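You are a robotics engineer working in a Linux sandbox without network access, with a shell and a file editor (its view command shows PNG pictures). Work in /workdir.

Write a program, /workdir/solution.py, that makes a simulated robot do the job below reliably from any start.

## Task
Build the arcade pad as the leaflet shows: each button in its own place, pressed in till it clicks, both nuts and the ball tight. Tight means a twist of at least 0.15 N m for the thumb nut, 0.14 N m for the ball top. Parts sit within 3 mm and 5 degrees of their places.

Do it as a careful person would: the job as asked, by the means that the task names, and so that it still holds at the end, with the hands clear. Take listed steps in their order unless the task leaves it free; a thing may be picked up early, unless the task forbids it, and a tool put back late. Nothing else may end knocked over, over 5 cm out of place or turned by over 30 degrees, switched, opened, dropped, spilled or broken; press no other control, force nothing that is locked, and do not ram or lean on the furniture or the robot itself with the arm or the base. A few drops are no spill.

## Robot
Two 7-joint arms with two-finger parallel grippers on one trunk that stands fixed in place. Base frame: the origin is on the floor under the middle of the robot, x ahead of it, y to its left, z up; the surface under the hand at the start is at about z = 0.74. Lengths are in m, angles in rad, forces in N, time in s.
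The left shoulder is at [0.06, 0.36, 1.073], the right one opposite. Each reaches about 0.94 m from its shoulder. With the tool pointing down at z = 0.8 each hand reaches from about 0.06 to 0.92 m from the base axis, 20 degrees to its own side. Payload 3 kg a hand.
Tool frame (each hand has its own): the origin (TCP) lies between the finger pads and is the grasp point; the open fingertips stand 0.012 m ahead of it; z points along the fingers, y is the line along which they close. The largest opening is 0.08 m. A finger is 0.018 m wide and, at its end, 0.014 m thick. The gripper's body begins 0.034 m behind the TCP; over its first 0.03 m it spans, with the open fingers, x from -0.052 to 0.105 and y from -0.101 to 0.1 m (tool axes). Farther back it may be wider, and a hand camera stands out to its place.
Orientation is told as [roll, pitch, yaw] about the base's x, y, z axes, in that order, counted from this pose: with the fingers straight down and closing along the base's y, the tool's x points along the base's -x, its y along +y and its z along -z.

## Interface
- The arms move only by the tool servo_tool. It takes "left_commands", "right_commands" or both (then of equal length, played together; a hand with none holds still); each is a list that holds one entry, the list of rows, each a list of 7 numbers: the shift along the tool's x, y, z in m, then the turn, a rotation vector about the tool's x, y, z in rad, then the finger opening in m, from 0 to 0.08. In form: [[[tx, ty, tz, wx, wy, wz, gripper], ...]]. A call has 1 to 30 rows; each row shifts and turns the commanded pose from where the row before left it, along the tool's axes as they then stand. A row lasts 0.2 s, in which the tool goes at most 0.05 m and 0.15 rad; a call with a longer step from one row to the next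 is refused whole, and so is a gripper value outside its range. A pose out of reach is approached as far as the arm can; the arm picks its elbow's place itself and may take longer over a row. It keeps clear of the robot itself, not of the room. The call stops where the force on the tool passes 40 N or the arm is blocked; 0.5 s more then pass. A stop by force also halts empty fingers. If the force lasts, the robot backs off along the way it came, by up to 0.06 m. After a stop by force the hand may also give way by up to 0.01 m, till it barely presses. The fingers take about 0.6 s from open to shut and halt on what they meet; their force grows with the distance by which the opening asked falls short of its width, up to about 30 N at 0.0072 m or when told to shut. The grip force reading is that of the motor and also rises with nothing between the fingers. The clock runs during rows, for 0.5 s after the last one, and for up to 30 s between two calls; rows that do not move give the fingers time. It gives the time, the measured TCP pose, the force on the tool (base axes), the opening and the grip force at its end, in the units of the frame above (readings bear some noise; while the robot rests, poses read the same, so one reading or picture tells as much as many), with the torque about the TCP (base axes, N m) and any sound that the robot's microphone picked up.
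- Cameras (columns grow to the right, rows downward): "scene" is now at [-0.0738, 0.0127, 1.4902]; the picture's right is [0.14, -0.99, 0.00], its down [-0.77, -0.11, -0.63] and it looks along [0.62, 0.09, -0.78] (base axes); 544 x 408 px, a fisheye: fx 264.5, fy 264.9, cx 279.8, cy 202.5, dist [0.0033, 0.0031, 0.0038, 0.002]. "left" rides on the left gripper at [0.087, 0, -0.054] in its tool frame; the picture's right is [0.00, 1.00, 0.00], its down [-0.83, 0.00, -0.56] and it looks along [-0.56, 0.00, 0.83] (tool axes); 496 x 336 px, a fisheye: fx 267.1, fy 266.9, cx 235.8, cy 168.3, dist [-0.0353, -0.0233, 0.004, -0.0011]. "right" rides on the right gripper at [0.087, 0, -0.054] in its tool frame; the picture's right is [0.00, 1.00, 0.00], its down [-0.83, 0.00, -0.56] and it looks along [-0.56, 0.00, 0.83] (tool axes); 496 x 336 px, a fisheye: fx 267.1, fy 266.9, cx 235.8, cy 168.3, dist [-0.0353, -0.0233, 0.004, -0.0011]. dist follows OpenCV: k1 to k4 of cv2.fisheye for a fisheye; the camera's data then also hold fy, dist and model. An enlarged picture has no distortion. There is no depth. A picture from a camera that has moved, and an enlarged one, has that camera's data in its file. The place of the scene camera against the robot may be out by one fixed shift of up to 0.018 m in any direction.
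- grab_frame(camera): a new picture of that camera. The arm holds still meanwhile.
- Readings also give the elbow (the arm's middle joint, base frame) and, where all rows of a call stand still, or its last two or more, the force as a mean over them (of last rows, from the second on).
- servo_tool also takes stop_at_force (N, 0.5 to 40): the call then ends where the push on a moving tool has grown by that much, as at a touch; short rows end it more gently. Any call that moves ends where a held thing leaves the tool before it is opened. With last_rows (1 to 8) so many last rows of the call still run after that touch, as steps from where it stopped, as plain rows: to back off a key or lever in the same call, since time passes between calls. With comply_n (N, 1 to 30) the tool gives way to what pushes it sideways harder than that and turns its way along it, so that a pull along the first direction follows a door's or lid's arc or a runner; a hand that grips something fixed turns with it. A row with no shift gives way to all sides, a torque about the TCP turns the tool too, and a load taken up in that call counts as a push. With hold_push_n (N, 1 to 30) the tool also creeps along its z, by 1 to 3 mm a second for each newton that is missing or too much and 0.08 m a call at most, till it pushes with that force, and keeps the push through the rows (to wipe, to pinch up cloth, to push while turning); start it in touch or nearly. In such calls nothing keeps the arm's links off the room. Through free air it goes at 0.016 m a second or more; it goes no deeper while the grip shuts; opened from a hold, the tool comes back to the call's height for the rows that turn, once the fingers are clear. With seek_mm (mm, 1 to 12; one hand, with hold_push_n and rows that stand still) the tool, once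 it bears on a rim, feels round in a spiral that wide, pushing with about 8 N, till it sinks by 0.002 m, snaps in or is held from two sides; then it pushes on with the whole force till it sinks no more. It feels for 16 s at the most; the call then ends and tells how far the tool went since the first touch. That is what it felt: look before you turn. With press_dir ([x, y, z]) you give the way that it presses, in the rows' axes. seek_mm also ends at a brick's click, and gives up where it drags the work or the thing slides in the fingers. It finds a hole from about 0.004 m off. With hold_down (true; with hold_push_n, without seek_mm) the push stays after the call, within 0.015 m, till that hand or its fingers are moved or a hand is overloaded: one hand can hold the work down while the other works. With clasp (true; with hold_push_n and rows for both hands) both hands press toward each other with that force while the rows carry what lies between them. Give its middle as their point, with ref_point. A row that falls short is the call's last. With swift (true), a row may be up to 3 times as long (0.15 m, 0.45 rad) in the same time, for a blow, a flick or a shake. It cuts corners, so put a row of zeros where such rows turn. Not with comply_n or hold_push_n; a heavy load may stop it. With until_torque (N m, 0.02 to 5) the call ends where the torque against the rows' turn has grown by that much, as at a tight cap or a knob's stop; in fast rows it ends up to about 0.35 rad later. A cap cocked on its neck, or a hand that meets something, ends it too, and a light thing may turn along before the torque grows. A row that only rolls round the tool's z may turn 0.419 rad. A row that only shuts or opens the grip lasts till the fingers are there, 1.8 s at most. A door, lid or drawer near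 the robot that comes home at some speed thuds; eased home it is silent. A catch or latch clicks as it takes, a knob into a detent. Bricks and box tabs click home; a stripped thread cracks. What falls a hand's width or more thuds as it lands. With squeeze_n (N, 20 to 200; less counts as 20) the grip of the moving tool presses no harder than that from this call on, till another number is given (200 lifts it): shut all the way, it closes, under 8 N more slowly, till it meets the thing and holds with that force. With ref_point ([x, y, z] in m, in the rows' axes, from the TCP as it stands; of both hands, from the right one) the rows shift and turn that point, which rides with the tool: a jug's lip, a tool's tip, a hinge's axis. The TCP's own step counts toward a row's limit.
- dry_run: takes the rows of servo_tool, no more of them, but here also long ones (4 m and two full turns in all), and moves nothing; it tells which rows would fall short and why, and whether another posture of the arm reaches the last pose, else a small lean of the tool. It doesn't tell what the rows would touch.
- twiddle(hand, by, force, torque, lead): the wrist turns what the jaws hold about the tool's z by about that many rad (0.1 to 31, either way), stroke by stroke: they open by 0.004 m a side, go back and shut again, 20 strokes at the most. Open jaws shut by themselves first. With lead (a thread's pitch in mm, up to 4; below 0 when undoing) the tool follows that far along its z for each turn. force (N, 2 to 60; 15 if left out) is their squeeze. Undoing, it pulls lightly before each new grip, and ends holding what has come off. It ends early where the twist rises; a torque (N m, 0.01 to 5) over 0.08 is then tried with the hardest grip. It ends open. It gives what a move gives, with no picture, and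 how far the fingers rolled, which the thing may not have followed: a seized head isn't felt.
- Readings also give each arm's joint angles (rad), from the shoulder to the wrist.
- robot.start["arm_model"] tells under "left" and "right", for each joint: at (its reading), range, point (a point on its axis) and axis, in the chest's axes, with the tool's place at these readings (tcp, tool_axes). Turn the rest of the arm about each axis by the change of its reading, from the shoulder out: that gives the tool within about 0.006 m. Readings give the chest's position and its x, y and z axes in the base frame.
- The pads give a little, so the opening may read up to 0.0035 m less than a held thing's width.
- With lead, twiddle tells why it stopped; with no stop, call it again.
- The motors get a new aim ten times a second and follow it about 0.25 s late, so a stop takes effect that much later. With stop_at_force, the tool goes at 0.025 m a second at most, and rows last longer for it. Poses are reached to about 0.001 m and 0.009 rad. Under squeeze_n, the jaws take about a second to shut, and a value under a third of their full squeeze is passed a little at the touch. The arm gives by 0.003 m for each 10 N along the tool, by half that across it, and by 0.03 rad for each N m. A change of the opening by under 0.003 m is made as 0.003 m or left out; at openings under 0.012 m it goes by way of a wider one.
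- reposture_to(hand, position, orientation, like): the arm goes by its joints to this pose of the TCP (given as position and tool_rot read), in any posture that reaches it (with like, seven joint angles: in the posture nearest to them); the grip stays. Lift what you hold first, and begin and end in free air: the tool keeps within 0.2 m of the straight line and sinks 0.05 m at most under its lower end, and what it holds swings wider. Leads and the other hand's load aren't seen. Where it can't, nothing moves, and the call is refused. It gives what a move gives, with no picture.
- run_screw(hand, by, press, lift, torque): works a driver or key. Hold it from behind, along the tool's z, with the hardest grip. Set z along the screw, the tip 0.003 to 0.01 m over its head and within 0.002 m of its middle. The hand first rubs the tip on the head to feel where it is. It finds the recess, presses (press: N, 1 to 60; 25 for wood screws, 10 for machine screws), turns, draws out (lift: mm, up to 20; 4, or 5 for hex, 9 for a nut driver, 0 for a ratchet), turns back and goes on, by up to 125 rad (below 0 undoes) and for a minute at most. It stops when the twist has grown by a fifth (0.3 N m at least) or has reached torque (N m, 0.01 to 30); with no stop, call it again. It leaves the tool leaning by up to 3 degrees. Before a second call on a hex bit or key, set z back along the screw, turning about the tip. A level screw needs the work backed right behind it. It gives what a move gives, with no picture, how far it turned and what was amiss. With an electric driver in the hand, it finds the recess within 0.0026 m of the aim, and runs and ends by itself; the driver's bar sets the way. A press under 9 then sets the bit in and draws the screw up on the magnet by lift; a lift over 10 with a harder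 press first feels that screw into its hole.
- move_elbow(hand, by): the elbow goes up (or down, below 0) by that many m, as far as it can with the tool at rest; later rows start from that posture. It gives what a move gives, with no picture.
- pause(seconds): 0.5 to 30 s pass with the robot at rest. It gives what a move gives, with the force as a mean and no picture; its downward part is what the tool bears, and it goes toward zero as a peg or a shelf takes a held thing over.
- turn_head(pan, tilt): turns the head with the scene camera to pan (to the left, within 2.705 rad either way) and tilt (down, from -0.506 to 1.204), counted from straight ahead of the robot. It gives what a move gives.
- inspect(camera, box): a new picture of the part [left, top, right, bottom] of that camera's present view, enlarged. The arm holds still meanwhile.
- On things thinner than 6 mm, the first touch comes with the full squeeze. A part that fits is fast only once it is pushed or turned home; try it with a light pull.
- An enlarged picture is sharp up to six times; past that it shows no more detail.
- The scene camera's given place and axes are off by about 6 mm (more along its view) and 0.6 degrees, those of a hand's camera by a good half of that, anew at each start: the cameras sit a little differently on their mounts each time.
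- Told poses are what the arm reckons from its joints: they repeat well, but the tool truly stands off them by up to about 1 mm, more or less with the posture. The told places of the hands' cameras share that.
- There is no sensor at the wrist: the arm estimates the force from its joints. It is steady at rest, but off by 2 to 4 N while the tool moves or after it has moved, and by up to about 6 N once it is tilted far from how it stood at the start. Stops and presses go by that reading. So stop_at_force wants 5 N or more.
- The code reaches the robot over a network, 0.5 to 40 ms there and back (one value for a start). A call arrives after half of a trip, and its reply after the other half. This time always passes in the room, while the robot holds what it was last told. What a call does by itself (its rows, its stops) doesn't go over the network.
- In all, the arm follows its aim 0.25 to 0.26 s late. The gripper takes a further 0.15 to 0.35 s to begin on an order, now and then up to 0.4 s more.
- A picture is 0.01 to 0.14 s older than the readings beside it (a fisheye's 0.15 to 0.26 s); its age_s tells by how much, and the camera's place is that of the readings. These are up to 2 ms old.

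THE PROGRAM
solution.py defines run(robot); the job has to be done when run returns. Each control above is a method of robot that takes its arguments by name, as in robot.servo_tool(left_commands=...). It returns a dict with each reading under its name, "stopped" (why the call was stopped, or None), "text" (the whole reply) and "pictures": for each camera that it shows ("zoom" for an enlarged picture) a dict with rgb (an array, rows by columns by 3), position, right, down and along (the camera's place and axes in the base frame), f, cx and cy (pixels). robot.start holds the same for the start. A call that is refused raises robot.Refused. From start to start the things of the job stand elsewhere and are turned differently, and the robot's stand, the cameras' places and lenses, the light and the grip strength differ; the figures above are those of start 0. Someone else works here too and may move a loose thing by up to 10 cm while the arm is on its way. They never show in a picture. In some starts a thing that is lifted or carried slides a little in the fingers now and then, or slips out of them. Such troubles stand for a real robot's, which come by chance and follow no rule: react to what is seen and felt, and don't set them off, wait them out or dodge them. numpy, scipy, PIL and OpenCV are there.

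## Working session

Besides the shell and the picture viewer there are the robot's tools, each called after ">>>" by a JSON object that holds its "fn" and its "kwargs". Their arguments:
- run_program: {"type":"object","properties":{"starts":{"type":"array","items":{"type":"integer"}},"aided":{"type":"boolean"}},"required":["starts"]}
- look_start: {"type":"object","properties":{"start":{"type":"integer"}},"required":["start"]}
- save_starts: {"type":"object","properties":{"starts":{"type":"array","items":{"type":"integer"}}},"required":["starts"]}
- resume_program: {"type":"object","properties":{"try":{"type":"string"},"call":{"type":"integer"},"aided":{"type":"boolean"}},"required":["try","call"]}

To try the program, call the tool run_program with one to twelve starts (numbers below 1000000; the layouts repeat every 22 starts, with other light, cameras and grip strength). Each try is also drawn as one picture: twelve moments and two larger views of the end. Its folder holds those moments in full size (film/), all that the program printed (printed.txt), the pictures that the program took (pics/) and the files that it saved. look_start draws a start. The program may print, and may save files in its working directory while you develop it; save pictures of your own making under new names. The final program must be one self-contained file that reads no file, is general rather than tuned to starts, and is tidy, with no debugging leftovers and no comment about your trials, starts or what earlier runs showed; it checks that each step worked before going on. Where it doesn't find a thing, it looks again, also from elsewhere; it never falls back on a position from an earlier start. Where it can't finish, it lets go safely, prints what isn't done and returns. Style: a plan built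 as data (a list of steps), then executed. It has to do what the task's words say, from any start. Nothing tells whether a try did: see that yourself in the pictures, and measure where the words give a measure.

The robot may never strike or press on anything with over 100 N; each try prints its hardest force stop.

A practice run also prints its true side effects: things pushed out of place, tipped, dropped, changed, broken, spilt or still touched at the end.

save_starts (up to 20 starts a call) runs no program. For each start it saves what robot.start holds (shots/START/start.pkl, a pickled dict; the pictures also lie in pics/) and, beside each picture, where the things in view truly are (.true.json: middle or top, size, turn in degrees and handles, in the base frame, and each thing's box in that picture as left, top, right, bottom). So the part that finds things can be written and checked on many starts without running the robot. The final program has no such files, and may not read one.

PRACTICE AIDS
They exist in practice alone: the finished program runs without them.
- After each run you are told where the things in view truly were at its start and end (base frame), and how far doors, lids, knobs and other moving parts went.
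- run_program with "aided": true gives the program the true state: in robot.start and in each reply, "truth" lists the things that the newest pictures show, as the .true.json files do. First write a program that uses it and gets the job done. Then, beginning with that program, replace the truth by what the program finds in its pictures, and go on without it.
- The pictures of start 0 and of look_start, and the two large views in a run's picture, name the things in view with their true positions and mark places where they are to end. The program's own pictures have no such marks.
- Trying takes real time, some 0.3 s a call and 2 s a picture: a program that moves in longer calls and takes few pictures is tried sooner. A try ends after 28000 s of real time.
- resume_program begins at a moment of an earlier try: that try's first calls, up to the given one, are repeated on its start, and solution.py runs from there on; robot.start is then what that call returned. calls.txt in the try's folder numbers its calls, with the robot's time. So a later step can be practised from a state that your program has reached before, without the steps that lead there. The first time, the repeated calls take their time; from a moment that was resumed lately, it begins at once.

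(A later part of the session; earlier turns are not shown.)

>>> {"fn": "run_program", "kwargs": {"starts": [16,17,18,19,20,21]}}

```text
start 16: the program ran to its end; ended at 1601 s after 634 calls; force stops 0; side effects: none; picture: runs/042_start16/film.png
truly, at the start (base frame, m): lever unit middle [0.885, 0.395, 0.774], turned 28.0 degrees; lever plate middle [0.728, 0.308, 0.756], turned -79.0 degrees; shaft sleeve middle [0.634, 0.312, 0.759], turned -66.0 degrees; dust washer middle [0.637, 0.461, 0.761], turned -82.0 degrees; thumb nut middle [0.466, 0.297, 0.748], turned 175.0 degrees; thumb nut middle [0.498, 0.097, 0.748], turned 125.0 degrees; ball top middle [0.554, 0.563, 0.756], turned -84.0 degrees; large red pushbutton middle [0.755, -0.371, 0.755], turned 124.0 degrees; large red pushbutton middle [0.554, -0.358, 0.755], turned -11.0 degrees; large yellow pushbutton middle [0.509, -0.028, 0.755], turned -4.0 degrees; large yellow pushbutton middle [0.481, -0.26, 0.755], turned 126.0 degrees; large green pushbutton middle [0.563, -0.269, 0.755], turned -33.0 degrees; large green pushbutton middle [0.832, 0.044, 0.755], turned 159.0 degrees; large blue pushbutton middle [0.765, -0.201, 0.755], turned 40.0 degrees; large blue pushbutton middle [0.488, -0.103, 0.755], turned -171.0 degrees; small white pushbutton middle [0.696, -0.13, 0.755], turned 18.0 degrees
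truly, at the end (base frame, m): lever unit middle [0.663, 0.164, 0.806], turned 2.0 degrees; lever plate middle [0.664, 0.164, 0.794], turned -89.0 degrees; shaft sleeve middle [0.663, 0.164, 0.811], turned -20.0 degrees; dust washer middle [0.663, 0.164, 0.798], turned -110.0 degrees; thumb nut middle [0.71, 0.164, 0.805], turned 161.0 degrees; thumb nut middle [0.616, 0.163, 0.805], turned -133.0 degrees; ball top middle [0.663, 0.164, 0.848], turned -118.0 degrees; large red pushbutton middle [0.672, 0.064, 0.787], turned 100.0 degrees; large red pushbutton middle [0.63, 0.064, 0.787], turned 25.0 degrees; large yellow pushbutton middle [0.684, 0.024, 0.787], turned -21.0 degrees; large yellow pushbutton middle [0.642, 0.024, 0.787], turned -169.0 degrees; large green pushbutton middle [0.642, -0.016, 0.787], turned 39.0 degrees; large green pushbutton middle [0.684, -0.016, 0.787], turned 22.0 degrees; large blue pushbutton middle [0.679, -0.056, 0.787], turned 38.0 degrees; large blue pushbutton middle [0.637, -0.056, 0.787], turned -130.0 degrees; small white pushbutton middle [0.732, -0.016, 0.787], turned 12.0 degrees
Setback with the large green button: the large green button has been moved.
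Setback with the large blue button: the large blue button stands proud of its place.
The arcade pad is built.

start 17: the program ran to its end; ended at 1451 s after 579 calls; force stops 0; side effects: none; picture: runs/042_start17/film.png
truly, at the start (base frame, m): lever unit middle [0.755, 0.39, 0.774], turned -165.0 degrees; lever plate middle [0.676, 0.204, 0.756], turned -66.0 degrees; shaft sleeve middle [0.535, 0.486, 0.759], turned 173.0 degrees; dust washer middle [0.695, 0.315, 0.761], turned -90.0 degrees; thumb nut middle [0.607, 0.417, 0.748], turned 143.0 degrees; thumb nut middle [0.474, 0.146, 0.748], turned 143.0 degrees; ball top middle [0.844, 0.259, 0.756], turned 115.0 degrees; large red pushbutton middle [0.816, -0.443, 0.755], turned -101.0 degrees; large red pushbutton middle [0.73, -0.34, 0.755], turned 16.0 degrees; large yellow pushbutton middle [0.463, -0.125, 0.755], turned 71.0 degrees; large yellow pushbutton middle [0.6, -0.29, 0.755], turned -27.0 degrees; large green pushbutton middle [0.609, -0.461, 0.755], turned -38.0 degrees; large green pushbutton middle [0.802, -0.062, 0.755], turned 160.0 degrees; large blue pushbutton middle [0.561, -0.394, 0.755], turned 129.0 degrees; large blue pushbutton middle [0.511, 0.073, 0.755], turned -102.0 degrees; small white pushbutton middle [0.788, -0.267, 0.755], turned 112.0 degrees
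truly, at the end (base frame, m): lever unit middle [0.662, 0.065, 0.806], turned -178.0 degrees; lever plate middle [0.663, 0.065, 0.794], turned -89.0 degrees; shaft sleeve middle [0.662, 0.064, 0.811], turned 134.0 degrees; dust washer middle [0.662, 0.065, 0.798], turned -112.0 degrees; thumb nut middle [0.615, 0.064, 0.805], turned 89.0 degrees; thumb nut middle [0.709, 0.065, 0.805], turned 140.0 degrees; ball top middle [0.662, 0.065, 0.848], turned 111.0 degrees; large red pushbutton middle [0.671, -0.035, 0.787], turned -71.0 degrees; large red pushbutton middle [0.629, -0.036, 0.787], turned 41.0 degrees; large yellow pushbutton middle [0.642, -0.076, 0.787], turned 121.0 degrees; large yellow pushbutton middle [0.684, -0.075, 0.787], turned -115.0 degrees; large green pushbutton middle [0.642, -0.116, 0.787], turned 56.0 degrees; large green pushbutton middle [0.684, -0.115, 0.787], turned 115.0 degrees; large blue pushbutton middle [0.637, -0.156, 0.787], turned -147.0 degrees; large blue pushbutton middle [0.679, -0.155, 0.787], turned -54.0 degrees; small white pushbutton middle [0.732, -0.075, 0.787], turned 143.0 degrees
The arcade pad is built.

start 18: the program ran to its end; ended at 1723 s after 634 calls; force stops 0; side effects: none; picture: runs/042_start18/film.png
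truly, at the start (base frame, m): lever unit middle [0.576, 0.345, 0.774], turned 105.0 degrees; lever plate middle [0.812, 0.254, 0.756], turned -111.0 degrees; shaft sleeve middle [0.519, 0.011, 0.759], turned -18.0 degrees; dust washer middle [0.766, 0.399, 0.761], turned -54.0 degrees; thumb nut middle [0.629, 0.257, 0.748], turned 57.0 degrees; thumb nut middle [0.549, 0.139, 0.748], turned -149.0 degrees; ball top middle [0.541, 0.447, 0.756], turned 171.0 degrees; large red pushbutton middle [0.745, -0.412, 0.755], turned -161.0 degrees; large red pushbutton middle [0.666, -0.335, 0.755], turned -150.0 degrees; large yellow pushbutton middle [0.906, -0.174, 0.755], turned 40.0 degrees; large yellow pushbutton middle [0.503, -0.299, 0.755], turned 13.0 degrees; large green pushbutton middle [0.654, -0.435, 0.755], turned -81.0 degrees; large green pushbutton middle [0.637, -0.217, 0.755], turned 6.0 degrees; large blue pushbutton middle [0.552, -0.199, 0.755], turned 14.0 degrees; large blue pushbutton middle [0.533, -0.07, 0.755], turned 178.0 degrees; small white pushbutton middle [0.557, -0.269, 0.755], turned -150.0 degrees
truly, at the end (base frame, m): lever unit middle [0.712, 0.115, 0.806], turned 92.0 degrees; lever plate middle [0.713, 0.115, 0.794], turned -89.0 degrees; shaft sleeve middle [0.712, 0.115, 0.811], turned -11.0 degrees; dust washer middle [0.713, 0.116, 0.798], turned -77.0 degrees; thumb nut middle [0.759, 0.116, 0.805], turned 81.0 degrees; thumb nut middle [0.665, 0.114, 0.805], turned -161.0 degrees; ball top middle [0.712, 0.115, 0.848], turned 141.0 degrees; large red pushbutton middle [0.721, 0.015, 0.787], turned -118.0 degrees; large red pushbutton middle [0.679, 0.015, 0.787], turned -121.0 degrees; large yellow pushbutton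 middle [0.734, -0.025, 0.787], turned -47.0 degrees; large yellow pushbutton middle [0.692, -0.025, 0.787], turned 97.0 degrees; large green pushbutton middle [0.692, -0.065, 0.787], turned 11.0 degrees; large green pushbutton middle [0.734, -0.065, 0.787], turned -75.0 degrees; large blue pushbutton middle [0.687, -0.105, 0.787], turned 78.0 degrees; large blue pushbutton middle [0.729, -0.105, 0.787], turned -163.0 degrees; small white pushbutton middle [0.782, -0.024, 0.787], turned -176.0 degrees
Setback with the large yellow button: the right hand stopped in row 17 (right hand): the held thing left the tool; the commanded pose is now the measured one.
The arcade pad is built.

start 19: the program ran to its end; ended at 1562 s after 542 calls; force stops 0; side effects: none; picture: runs/042_start19/film.png
truly, at the start (base frame, m): lever unit middle [0.604, 0.437, 0.774], turned -160.0 degrees; lever plate middle [0.735, 0.32, 0.756], turned -102.0 degrees; shaft sleeve middle [0.915, 0.188, 0.759], turned -174.0 degrees; dust washer middle [0.762, 0.431, 0.761], turned -84.0 degrees; thumb nut middle [0.627, 0.216, 0.748], turned -110.0 degrees; thumb nut middle [0.636, 0.139, 0.748], turned 178.0 degrees; ball top middle [0.913, 0.504, 0.756], turned 174.0 degrees; large red pushbutton middle [0.818, -0.152, 0.755], turned -179.0 degrees; large red pushbutton middle [0.567, -0.087, 0.755], turned -4.0 degrees; large yellow pushbutton middle [0.63, -0.306, 0.755], turned 1.0 degrees; large yellow pushbutton middle [0.718, -0.262, 0.755], turned -110.0 degrees; large green pushbutton middle [0.648, -0.131, 0.755], turned 96.0 degrees; large green pushbutton middle [0.705, -0.163, 0.755], turned 71.0 degrees; large blue pushbutton middle [0.637,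 -0.213, 0.755], turned -155.0 degrees; large blue pushbutton middle [0.84, -0.374, 0.755], turned 120.0 degrees; small white pushbutton middle [0.798, -0.221, 0.755], turned 123.0 degrees
truly, at the end (base frame, m): lever unit middle [0.764, 0.163, 0.806], turned -180.0 degrees; lever plate middle [0.764, 0.163, 0.794], turned -90.0 degrees; shaft sleeve middle [0.915, 0.188, 0.759], turned -174.0 degrees; dust washer middle [0.762, 0.431, 0.761], turned -84.0 degrees; thumb nut middle [0.81, 0.164, 0.805], turned -113.0 degrees; thumb nut middle [0.716, 0.163, 0.805], turned 164.0 degrees; ball top middle [0.913, 0.504, 0.756], turned 174.0 degrees; large red pushbutton middle [0.772, 0.064, 0.787], turned 137.0 degrees; large red pushbutton middle [0.73, 0.063, 0.787], turned -16.0 degrees; large yellow pushbutton middle [0.743, 0.023, 0.787], turned 82.0 degrees; large yellow pushbutton middle [0.785, 0.024, 0.787], turned -87.0 degrees; large green pushbutton middle [0.743, -0.017, 0.787], turned 169.0 degrees; large green pushbutton middle [0.785, -0.016, 0.787], turned 44.0 degrees; large blue pushbutton middle [0.737, -0.057, 0.787], turned -100.0 degrees; large blue pushbutton middle [0.779, -0.056, 0.787], turned 159.0 degrees; small white pushbutton middle [0.833, -0.016, 0.787], turned -146.0 degrees
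Setback with the shaft sleeve: no hand can push the case aside.
Setback with the shaft sleeve: no hand can push the case aside.
Setback with the shaft sleeve: no hand can push the case aside.
Setback with the shaft sleeve: no hand can push the case aside.
Setback with the shaft sleeve: no hand can push the case aside.
Setback with the shaft sleeve: no hand can push the case aside.
Stopped: no hand can push the case aside. Not done: shaft sleeve, dust washer, ball top

start 20: the program ran to its end; ended at 1730 s after 626 calls; force stops 0; side effects: none; picture: runs/042_start20/film.png
truly, at the start (base frame, m): lever unit middle [0.771, 0.598, 0.774], turned -70.0 degrees; lever plate middle [0.67, 0.363, 0.756], turned -84.0 degrees; shaft sleeve middle [0.576, 0.309, 0.759], turned -33.0 degrees; dust washer middle [0.743, 0.457, 0.761], turned -90.0 degrees; thumb nut middle [0.476, 0.296, 0.748], turned 45.0 degrees; thumb nut middle [0.479, 0.385, 0.748], turned -180.0 degrees; ball top middle [0.592, 0.457, 0.756], turned -122.0 degrees; large red pushbutton middle [0.578, -0.191, 0.755], turned -59.0 degrees; large red pushbutton middle [0.667, -0.125, 0.755], turned 176.0 degrees; large yellow pushbutton middle [0.516, 0.216, 0.755], turned 23.0 degrees; large yellow pushbutton middle [0.675, -0.213, 0.755], turned -26.0 degrees; large green pushbutton middle [0.643, -0.338, 0.755], turned -56.0 degrees; large green pushbutton middle [0.489, 0.047, 0.755], turned -53.0 degrees; large blue pushbutton middle [0.56, -0.114, 0.755], turned 36.0 degrees; large blue pushbutton middle [0.847, -0.159, 0.755], turned -71.0 degrees; small white pushbutton middle [0.506, 0.125, 0.755], turned -145.0 degrees
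truly, at the end (base frame, m): lever unit middle [0.663, 0.215, 0.806], turned -88.0 degrees; lever plate middle [0.663, 0.215, 0.794], turned -89.0 degrees; shaft sleeve middle [0.663, 0.215, 0.811], turned 34.0 degrees; dust washer middle [0.663, 0.215, 0.798], turned -112.0 degrees; thumb nut middle [0.71, 0.215, 0.805], turned 31.0 degrees; thumb nut middle [0.616, 0.214, 0.805], turned 166.0 degrees; ball top middle [0.663, 0.215, 0.848], turned -144.0 degrees; large red pushbutton middle [0.63, 0.115, 0.787], turned -38.0 degrees; large red pushbutton middle [0.672, 0.115, 0.787], turned -139.0 degrees; large yellow pushbutton middle [0.684, 0.075, 0.787], turned -9.0 degrees; large yellow pushbutton middle [0.642, 0.075, 0.787], turned 41.0 degrees; large green pushbutton middle [0.642, 0.035, 0.787], turned 21.0 degrees; large green pushbutton middle [0.684, 0.035, 0.787], turned -103.0 degrees; large blue pushbutton middle [0.637, -0.005, 0.787], turned 86.0 degrees; large blue pushbutton middle [0.679, -0.005, 0.787], turned -39.0 degrees; small white pushbutton middle [0.732, 0.076, 0.787], turned -154.0 degrees
Setback with the large green button: the large green button has been moved.
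The arcade pad is built.

start 21: the program ran to its end; ended at 1542 s after 605 calls; force stops 0; side effects: none; picture: runs/042_start21/film.png
truly, at the start (base frame, m): lever unit middle [0.509, 0.341, 0.774], turned 165.0 degrees; lever plate middle [0.646, 0.262, 0.756], turned -93.0 degrees; shaft sleeve middle [0.496, 0.487, 0.759], turned 169.0 degrees; dust washer middle [0.667, 0.353, 0.761], turned -90.0 degrees; thumb nut middle [0.528, 0.176, 0.748], turned -104.0 degrees; thumb nut middle [0.486, 0.118, 0.748], turned 74.0 degrees; ball top middle [0.684, 0.489, 0.756], turned 124.0 degrees; large red pushbutton middle [0.776, -0.254, 0.755], turned 22.0 degrees; large red pushbutton middle [0.813, -0.107, 0.755], turned 100.0 degrees; large yellow pushbutton middle [0.464, -0.013, 0.755], turned -169.0 degrees; large yellow pushbutton middle [0.508, -0.133, 0.755], turned 83.0 degrees; large green pushbutton middle [0.709, -0.333, 0.755], turned 42.0 degrees; large green pushbutton middle [0.866, -0.168, 0.755], turned -69.0 degrees; large blue pushbutton middle [0.529, -0.257, 0.755], turned -169.0 degrees; large blue pushbutton middle [0.689, -0.204, 0.755], turned -136.0 degrees; small white pushbutton middle [0.522, 0.032, 0.755], turned -38.0 degrees
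truly, at the end (base frame, m): lever unit middle [0.664, 0.115, 0.806], turned -178.0 degrees; lever plate middle [0.665, 0.115, 0.794], turned -90.0 degrees; shaft sleeve middle [0.664, 0.116, 0.811], turned 138.0 degrees; dust washer middle [0.665, 0.116, 0.798], turned -100.0 degrees; thumb nut middle [0.617, 0.115, 0.805], turned -113.0 degrees; thumb nut middle [0.711, 0.116, 0.805], turned 78.0 degrees; ball top middle [0.664, 0.115, 0.848], turned 91.0 degrees; large red pushbutton middle [0.63, 0.015, 0.787], turned 49.0 degrees; large red pushbutton middle [0.672, 0.016, 0.787], turned -82.0 degrees; large yellow pushbutton middle [0.643, -0.025, 0.787], turned -120.0 degrees; large yellow pushbutton middle [0.685, -0.024, 0.787], turned 59.0 degrees; large green pushbutton middle [0.643, -0.065, 0.787], turned 126.0 degrees; large green pushbutton middle [0.685, -0.064, 0.787], turned 53.0 degrees; large blue pushbutton middle [0.637, -0.105, 0.787], turned -112.0 degrees; large blue pushbutton middle [0.679, -0.104, 0.787], turned 173.0 degrees; small white pushbutton middle [0.733, -0.064, 0.787], turned 50.0 degrees
Setback with the small white button: the small white button is not between the fingers.
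The arcade pad is built.
```

```bash
cd /workdir; wc -l src/*.py; cat src/g_plan.py
```

```text
   108 src/a_geom.py
   176 src/b_shapes.py
   239 src/c_view.py
   124 src/d_parts.py
   255 src/e_hand.py
   302 src/f_bench.py
   305 src/g_plan.py
   557 src/h_job.py
  2066 total
# ---------------------------------------------------------------- choosing hands, grasps and ways

HOVER = 60 * MM
LEANS = (0, -0.1, 0.1, -0.2, 0.2, 0.3, -0.3, -0.45, 0.45, 0.6)
FINE_LEANS = sorted(np.arange(-8, 18) * 0.05, key=abs)
ALL_LEANS = span(np.pi, 0.1)
SLIGHT_ROLLS = (-0.09, 0.09, np.pi - 0.09, np.pi + 0.09)
RELAY_EFFORT = 1.0
LYING_EFFORT = 8.0
CRAMPED_EFFORT = 4.5
HARD_EFFORT = 9.0
CASE_SHIFTS = (20 * MM, 30 * MM, 38 * MM)
MOST_CASE_SHIFT = 42 * MM
PUSH_GAP = 7 * MM


@dataclass
class Grasp:
    hold: np.ndarray    # the part's pose in the tool frame
    opening: float
    effort: float


@dataclass
class Transfer:
    """One way to take a part from one pose to another."""
    effort: float
    hand: Hand = None
    part: Part = None
    grasp: Grasp = None
    source: np.ndarray = None
    turn: np.ndarray = None     # of the part at its goal
    spot: np.ndarray = None     # the goal, if that is a place on the table


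def easiest(transfers):
    return min([Transfer(np.inf), *transfers], key=lambda transfer: transfer.effort)


def gaps(points, obstacles):
    """The least distance of the points from each obstacle; exact for those that are near."""
    middle = points.mean(0)
    extent = norm(points - middle).max() + 0.05
    local = [(shape, inverse(frame)) for shape, frame in obstacles]
    return np.array([shape.distance(carry(back, points)).min() for shape, back in local
                     if shape.distance(carry(back, middle[None]))[0] < extent] + [0.05])


def strain(hand, tool, opening, obstacles, rise):
    """How awkward a pose is to come down to from `rise` above; infinite where it is impossible."""
    inward = tool[:3, 2] @ unit((hand.shoulder - tool[:3, 3]) * (1, 1, 0))
    if abs(tool[2, 1]) > 0.1 or tool[2, 2] > -np.cos(1.12) or inward > 0.58:
        return np.inf
    spare = min(hand.spare_reach(tool), hand.spare_reach(raised(tool, rise)))
    swing = hand.yaw(tool) - hand.bearing(tool[:3, 3])
    bend = min(hand.wrist_bend(tool), hand.wrist_bend(raised(tool, rise)))
    if spare < 2 * MM or abs(swing - hand.mid_twist) > 2.5 or bend < -0.4:
        return np.inf
    room = gaps(hand.skin(tool, opening), obstacles)
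    if room.min() < 0.5 * MM:
        return np.inf
    stretch = np.exp(-spare / (20 * MM)) + 4 * np.exp(-spare / (4 * MM)) + 8 * max(0, -bend)
    snags = sum(norm(difference(snag, tool) * (20, 20, 20, 1, 1, 1)) < 0.5 for snag in hand.snags)
    return 3 * np.exp(-room / (4 * MM)).sum() + stretch + 0.08 * abs(swing) + 3 * snags


def opening_for(kind, play=2.5):
    return (kind.width + 2 * play) * MM


def best_turn(hand, kind, grasp, frame, obstacles, seated=False):
    """The effort and the turn with which the hand best meets a part in this pose."""
    low, rise, opening = (kind.release * MM, kind.stations[0] * MM, opening_for(kind)) if seated else (0, HOVER, grasp.opening)
    yaws = np.arange(0, 6.28, kind.period or np.pi / 12)
    if not kind.period:
        yaws = np.r_[yaws, SLIGHT_ROLLS] if tilt(frame) > LEVEL else yaws + hand.bearing(frame[:3, 3]) - heading(frame)
    spins = [upright(0, 0, 0, yaw) for yaw in yaws]
    options = [(strain(hand, raised(frame @ spin @ inverse(grasp.hold), low), opening, obstacles, rise), spin) for spin in spins]
    return min(options, key=lambda option: option[0])


def grasp_of(kind, bite, play, effort, lean=0.0, yaw=0.0, height=0.0):
    tool = tool_pose(UP * (height or kind.waist) * MM, yaw, lean) @ pose((0, 0, bite * MM - FINGERTIP))
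    return Grasp(inverse(tool), opening_for(kind, play), effort)


def grasps(kind, seated, cramped):
    """The ways to hold a part; cramped ones open less wide, grip nearer the tips and lean more."""
    leans = [lean for lean in (FINE_LEANS if cramped else LEANS) if not seated or -0.25 < lean < 0.35]
    styles = ((kind.bite, 3.5, 0.5), (3, 3.5, 1.5), (kind.least_bite, 3.5, 3)) if cramped else ((kind.bite, 7, 0),)
    yaws = np.arange(6) * np.pi / 12 if kind is LEVER else [0.0]
    for (bite, play, effort), lean, yaw in product(styles, [0] if seated and kind.threaded else leans, yaws):
        yield grasp_of(kind, bite, play, effort + (4 if seated else 2) * abs(lean), lean, yaw)


def plan_transfer(hands, bench, part, start, goal, seated, cramped=False):
    kind, obstacles = part.kind, bench.obstacles(part)
    best = Transfer(np.inf)
    for grasp, hand in product(grasps(kind, seated, cramped), hands):
        if grasp.effort < best.effort:
            taking, first = best_turn(hand, kind, grasp, start, obstacles)
            if grasp.effort + taking < best.effort:
                putting, last = best_turn(hand, kind, grasp, goal, obstacles, seated)
                effort = grasp.effort + taking + putting
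                best = easiest([best, Transfer(effort, hand, part, grasp, start @ first, last, None if seated else goal)])
    return best


def free_spots(bench, part, appeal, count):
    """Roomy places on the table, some way apart, ranked also by the appeal of their positions."""
    low, high = bench.area + np.outer((1, -1), (1, 1)) * max(0, part.kind.radius - 17) * MM
    points = np.array([(x, y, bench.table + 10 * MM) for x, y in product(*map(np.arange, low, high, (0.01, 0.01)))])
    room = np.min([shape.distance(carry(inverse(frame), points)) for shape, frame in bench.screens(part)], axis=0)
    room -= part.kind.radius * MM
    merit = np.where(room > 15 * MM, np.minimum(room, 50 * MM) + [appeal(point) for point in points], -np.inf)
    spots = []
    while len(spots) < count and merit.max() > -np.inf:
        best = points[merit.argmax()]
        spots.append(upright(*best[:2], bench.table))
        merit[norm(points - best) < 50 * MM] = -np.inf
    return spots


def middle_spots(hands, bench, part):
    """Free places that both hands reach, or as nearly so as there are."""
    return free_spots(bench, part, lambda point: -0.5 * max(0.7, *(norm(point - hand.shoulder) for hand in hands)), 3)


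def handy_spots(hand, bench, part):
    """Free places at a distance at which the hand can lean both ways."""
    def appeal(point):
        return (min(0.05, bench.inset(point)) - abs(norm(point - hand.shoulder) - 0.68)) / 2

    return free_spots(bench, part, appeal, 3)


def plan_delivery(hands, bench, part, seat):
    """The first transfer of the easiest way to the seat: straight there, or by a place on the table."""
    best = Transfer(np.inf)
    for cramped in (False, True):
        best = easiest([best, plan_transfer(hands, bench, part, part.frame, seat, True, cramped)])
        if best.effort > 2.5 * RELAY_EFFORT and not part.kind.rest and tilt(part.frame) < LEVEL:
            for spot in middle_spots(hands, bench, part):
                first = plan_transfer(hands, bench, part, part.frame, spot, False, cramped)
                if first.effort + RELAY_EFFORT < best.effort:
                    first.effort += RELAY_EFFORT + plan_transfer(hands, bench, part, spot, seat, True).effort
                    best = easiest([best, first])
        if best.effort < CRAMPED_EFFORT:
            break
    return best


def rests(hand, kind, spots, obstacles):
    """The poses in which a part may be set down, upright or on its side, each with the effort that it leaves to do."""
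    righting = [grasp_of(kind, kind.least_bite, 3.5, 0, lean) for lean in (1.1, -0.55)]
    options = []
    for spot, quarter in product(spots, range(4)):
        spot = upright(*spot[:3, 3], hand.bearing(spot[:3, 3]) + quarter * np.pi / 2)
        spot = raised(spot, max(0, kind.bite + 1 - kind.waist) * MM)
        options += [(0, spot)] * (quarter == 0) + [(1.5, kind.tipped(spot, 0.2))]
        if kind.lying:
            later = min(10, *(best_turn(hand, kind, grasp, kind.tipped(spot, kind.lying), obstacles)[0] for grasp in righting))
            options += [(LYING_EFFORT + later + 5 * more + 0.5 * gap, raised(kind.tipped(spot, kind.lying + more), gap * MM))
                        for more, gap in product((0, 0.15, 0.3), (0, 6))]
    return sorted(options, key=lambda option: option[0])


def best_rest(hand, kind, grasp, options, obstacles, limit=np.inf):
    """The effort and the pose with which a held part is best set down, if that effort is under the limit."""
    best = np.inf, None
    for later, frame in options:
        if later < min(limit, best[0]):
            effort, spin = best_turn(hand, kind, grasp, frame, obstacles)
            best = min(best, (effort + later, frame @ spin), key=lambda option: option[0])
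    return best


def plan_righting(hands, bench, part):
    """A transfer that stands a toppled part up, or lays it so that the next one can."""
    kind, obstacles, best = part.kind, bench.obstacles(part), Transfer(np.inf)
    height = kind.hub if tilt(part.frame) > 2 else kind.waist
    for hand in hands:
        options = rests(hand, kind, handy_spots(hand, bench, part), obstacles)
        for (bite, play, effort), lean in product(((6, 6, 0), (3.5, 4, 1), (kind.least_bite, 3.5, 4)), ALL_LEANS):
            grasp = grasp_of(kind, bite, play, effort, lean, height=height)
            taking, spin = best_turn(hand, kind, grasp, part.frame, obstacles)
            if effort + taking < best.effort:
                putting, goal = best_rest(hand, kind, grasp, options, obstacles, best.effort - effort - taking)
                best = easiest([best, Transfer(effort + taking + putting, hand, part, grasp, part.frame @ spin, np.eye(4), goal)])
    return best


def plan_slide(hands, bench, part):
    """The shift after which a hemmed-in part is best taken, with nothing in its way; None if there is none."""
    kind, obstacles, place = part.kind, bench.obstacles(part), part.kind.middle(part.frame)
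    surface, rack = bench.surface(place), bench.furniture.get(RACK, np.eye(4))
    on_rack = (tilt(part.frame) < LEVEL and place[2] > surface + 10 * MM
               and norm(place - rack[:3, 3] - UP * kind.rest * MM) < 20 * MM)
    start = part.frame if on_rack else upright(*place[:2], surface, heading(part.frame))
    grasp = grasp_of(kind, kind.bite if on_rack else kind.least_bite, 3.5, 0)
    rim = carry(start, kind.outline[:, :3])
    tightest = min(gaps(rim, obstacles).min(), MM) - MM
    options = [(np.inf, None)]
    for angle in heading(start) + np.arange(8) * np.pi / 4:
        for distance in np.cumsum(np.linspace(3, 14, 16)) * MM:
            shift = turn(z=angle)[:, 0] * distance
            end = nudged(start, shift)
            if (gaps(rim + shift, obstacles).min() < tightest or bench.surface(end[:3, 3]) != surface
                    or (on_rack and norm((end - rack)[:2, 3]) > 16 * MM)):
                break
            effort = min(best_turn(hand, kind, grasp, end, obstacles)[0] for hand in hands)
            lack = max(0, kind.radius * MM - bench.inset(end[:3, 3]))
            if tilt(part.frame) > LEVEL:
                lack += 2 * (0.05 - gaps(rim + shift, bench.screens(part)).min())
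            options.append((effort + 30 * distance + 60 * lack, shift))
    return min(options, key=lambda option: option[0])[1]


def plan_fetch(hands, bench, parts, seat):
    """The next transfer for one of these parts on its way to a seat in the case."""
    transfer = easiest(plan_delivery(hands, bench, part, bench.case @ seat) for part in parts)
    return transfer if transfer.part else easiest(plan_righting(hands, bench, part) for part in parts if part.toppled)


def plan_removal(hands, bench, part, shunned):
    """A transfer that sets a part down well away from a point."""
    def appeal(point):
        return (min(0.25, norm(point - shunned)) - max(0.7, min(norm(point - hand.shoulder) for hand in hands))
                - 0.05 * norm(point - bench.case[:3, 3]))

    spots = free_spots(bench, part, appeal, 3)
    return easiest(plan_transfer(hands, bench, part, part.frame, spot, False, True) for spot in spots)


def plan_clearing(hands, bench, part, seat):
    """A transfer that takes a neighbour away which keeps the hands from the part."""
    def apart(other):
        return norm(other.frame[:2, 3] - part.frame[:2, 3])

    def blocks(other):
        rest = replace(bench, parts=[kept for kept in bench.parts if kept is not other])
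        return plan_delivery(hands, rest, part, bench.case @ seat).effort < np.inf

    near = sorted((other for other in bench.loose(part) if apart(other) < 0.2 and not other.kind.rest), key=apart)[:3]
    for other in sorted(near, key=blocks, reverse=True):
        transfer = plan_removal(hands, bench, other, part.frame[:3, 3])
        if transfer.part:
            return transfer
    return Transfer(np.inf)


def in_way_of(case, things):
    """Whether the case in this pose would come too near to one of these (shape, pose) pairs."""
    return gaps(carry(case, CASE_BOX.skin(10 * MM)), things).min() < 8 * MM


def plan_case_shift(hands, bench, part, seat):
    """The shift of the case, never away from the robot, that frees a part which it hems in; None if none helps."""
    local = carry(inverse(bench.case), part.frame[:3, 3])
    axis = np.argmax(np.abs(local[:2]) - CASE_BOX.high[:2])
    away = -np.sign(local[axis]) * bench.case[:3, axis]
    if away[0] > 0.5 or not 0 < bench.beside_case(part.frame[:3, 3]) < 0.15:
        return None
    fixed = [*bench.furniture.items(), *((other.kind.shape, other.frame) for other in bench.loose() if other.kind.rest)]
    alone = replace(bench, parts=[kept for kept in bench.parts if kept is part or kept.frame is None])
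    options = [(plan_fetch(hands, alone, [part], seat).effort, None)]
    for distance in CASE_SHIFTS:
        alone.case = nudged(bench.case, away * distance)
        if norm((alone.case - bench.first_case)[:2, 3]) < MOST_CASE_SHIFT and not in_way_of(alone.case, fixed):
            options.append((plan_fetch(hands, alone, [part], seat).effort + 2 + 40 * distance, away * distance))
    return min(options, key=lambda option: option[0])[1]


def plan_push(hands, bench, shift):
    """The hand and its pose with the open fingers just behind the wall by which the case is pushed."""
    away, obstacles, options = unit(shift), bench.obstacles(), []
    wall = bench.case[:3, 3] - away * (np.abs(away @ bench.case[:3, :3]) @ CASE_BOX.high)
    after = replace(bench, case=nudged(bench.case, shift)).obstacles()
    for hand, facing, lean, aside in product(hands, (away, -away), LEANS[:7], span(30 * MM, 15 * MM)):
        place = wall - away * (FINGER_HALF_WIDTH + PUSH_GAP) + np.cross(UP, away) * aside
        tool = tool_pose(place, np.arctan2(facing[1], facing[0]), lean)
        effort = strain(hand, tool, WIDE_OPEN, obstacles, HOVER) + strain(hand, nudged(tool, shift), WIDE_OPEN, after, HOVER)
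        options.append((effort + 2 * abs(lean) + 30 * abs(aside), hand, tool))
    effort, hand, tool = min(options, key=lambda option: option[0])
    if effort == np.inf:
        raise Trouble("no hand can push the case aside")
    return hand, tool


def plan_route(hand, target, obstacles):
    """Up, across and down, at the lowest height at which the hand and its load are clear."""
    load = np.zeros((0, 3))
    if hand.load:
        radius, height = hand.load.kind.radius, hand.load.kind.height
        load = carry(hand.hold, Block((-radius, -radius, 0), (radius, radius, height)).skin(12 * MM))
    opening = max(hand.width, hand.opening)
    lowest = min(hand.tool[2, 3], target[2, 3])
    for height in lowest + np.arange(0, 0.3, 0.015):
        ends = [hand.drawn_in(raised(end, max(0, height - end[2, 3]))) for end in (hand.tool, target)]
        ways = [ends[0], *hand.path(*ends, 0.025)]
        if all(gaps(np.vstack([hand.skin(way, opening), carry(way, load)]), obstacles).min() > 18 * MM for way in ways):
            break
    return [*ends, target]
```

```bash
cd /workdir; cat t41.py t43.py; ls runs | tail -15
```

```text
from util import *
import lib,sys
lib.log=lambda *a:0
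class R: start=pickle.load(open('shots/0/start.pkl','rb'))
def world(cx,cy,nb):
    J=Job(R,PLAN); B=J.bench; B.case=upright(cx,cy,.791); B.area=np.array((.48,-.4)),np.array((.9,.55))
    for p,s in list(zip(B.parts,PLAN))[:nb]: p.seat=pose(np.array(s.place)*MM)
    return J
if __name__=='__main__':
  for (cx,cy),P in (((.714,.07),(.864,-.007)),((.714,.12),(.863,-.025))):
    for nb in (0,10):
        J=world(cx,cy,nb); B=J.bench; p=B.parts[10]; p.frame=upright(*P,B.table); O=B.obstacles(p)
        for h in J.hands:
          for bite,height in ((1.8,22),(2,26)):
            best=[]
            for lean in np.arange(-1.1,1.15,.025):
                g=grasp_of(p.kind,bite,3.5,0,lean,height=height)
                for yaw in np.arange(-np.pi,np.pi,np.pi/36):
                    tool=p.frame@upright(0,0,0,yaw)@inverse(g.hold)
                    sp=h.spare_reach(tool)
                    if sp>2*MM and abs(h.yaw(tool)-h.bearing(tool[:3,3])-h.mid_twist)<2.75:
                        best.append((round(gaps(h.skin(tool,g.opening),O).min()*1000,1),round(sp*1000,1),round(h.spare_reach(raised(tool,.06))*1000,1),round(lean,2),round(h.yaw(tool),2),round(h.wrist_bend(tool),2)))
            print(P,nb,h.name,height,np.array(sorted(best)[-2:]).tolist())
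from t41 import *
import time
for (cx,cy),k,P in (((.714,.07),10,(.864,-.007)),((.714,.12),10,(.863,-.025)),((.714,.07),10,(.874,0)),((.714,.02),10,(.85,0)),((.714,.07),10,(.89,.05)),((.714,.07),4,(.864,0)),((.714,.07),2,(.86,.08)),((.714,.17),3,(.87,.15)),((.714,-.03),17,(.87,0)),((.714,.17),15,(.87,0)),((.714,.17),0,(.87,.05))):
    J=world(cx,cy,k); B=J.bench; B.first_case=B.case; p=B.parts[k]; p.frame=upright(*P,B.table); seat=pose(np.array(PLAN[k].place)*MM); t0=time.time()
    B.furniture[LEAFLET]=B.case@pose((0.24,0,4*MM-CASE_HEIGHT),turn(y=-LEAFLET_LEAN))
    e=plan_fetch(J.hands,B,[p],seat).effort; s=plan_case_shift(J.hands,B,p,seat) if e>HARD_EFFORT else None; out=''
    if s is not None:
        h,tool=plan_push(J.hands,B,s); B.case=nudged(B.case,s); out=(h.name,tool[:3,3],tool[:3,2],round(h.yaw(tool),1),round(plan_fetch(J.hands,B,[p],seat).effort,1))
    print(p.name,P,round(e,1),s,*out,round(time.time()-t0))
039_start52
039_start53
040_start11
040_start12
040_start13
040_start14
040_start15
041_start34
041_start37
042_start16
042_start17
042_start18
042_start19
042_start20
042_start21
```

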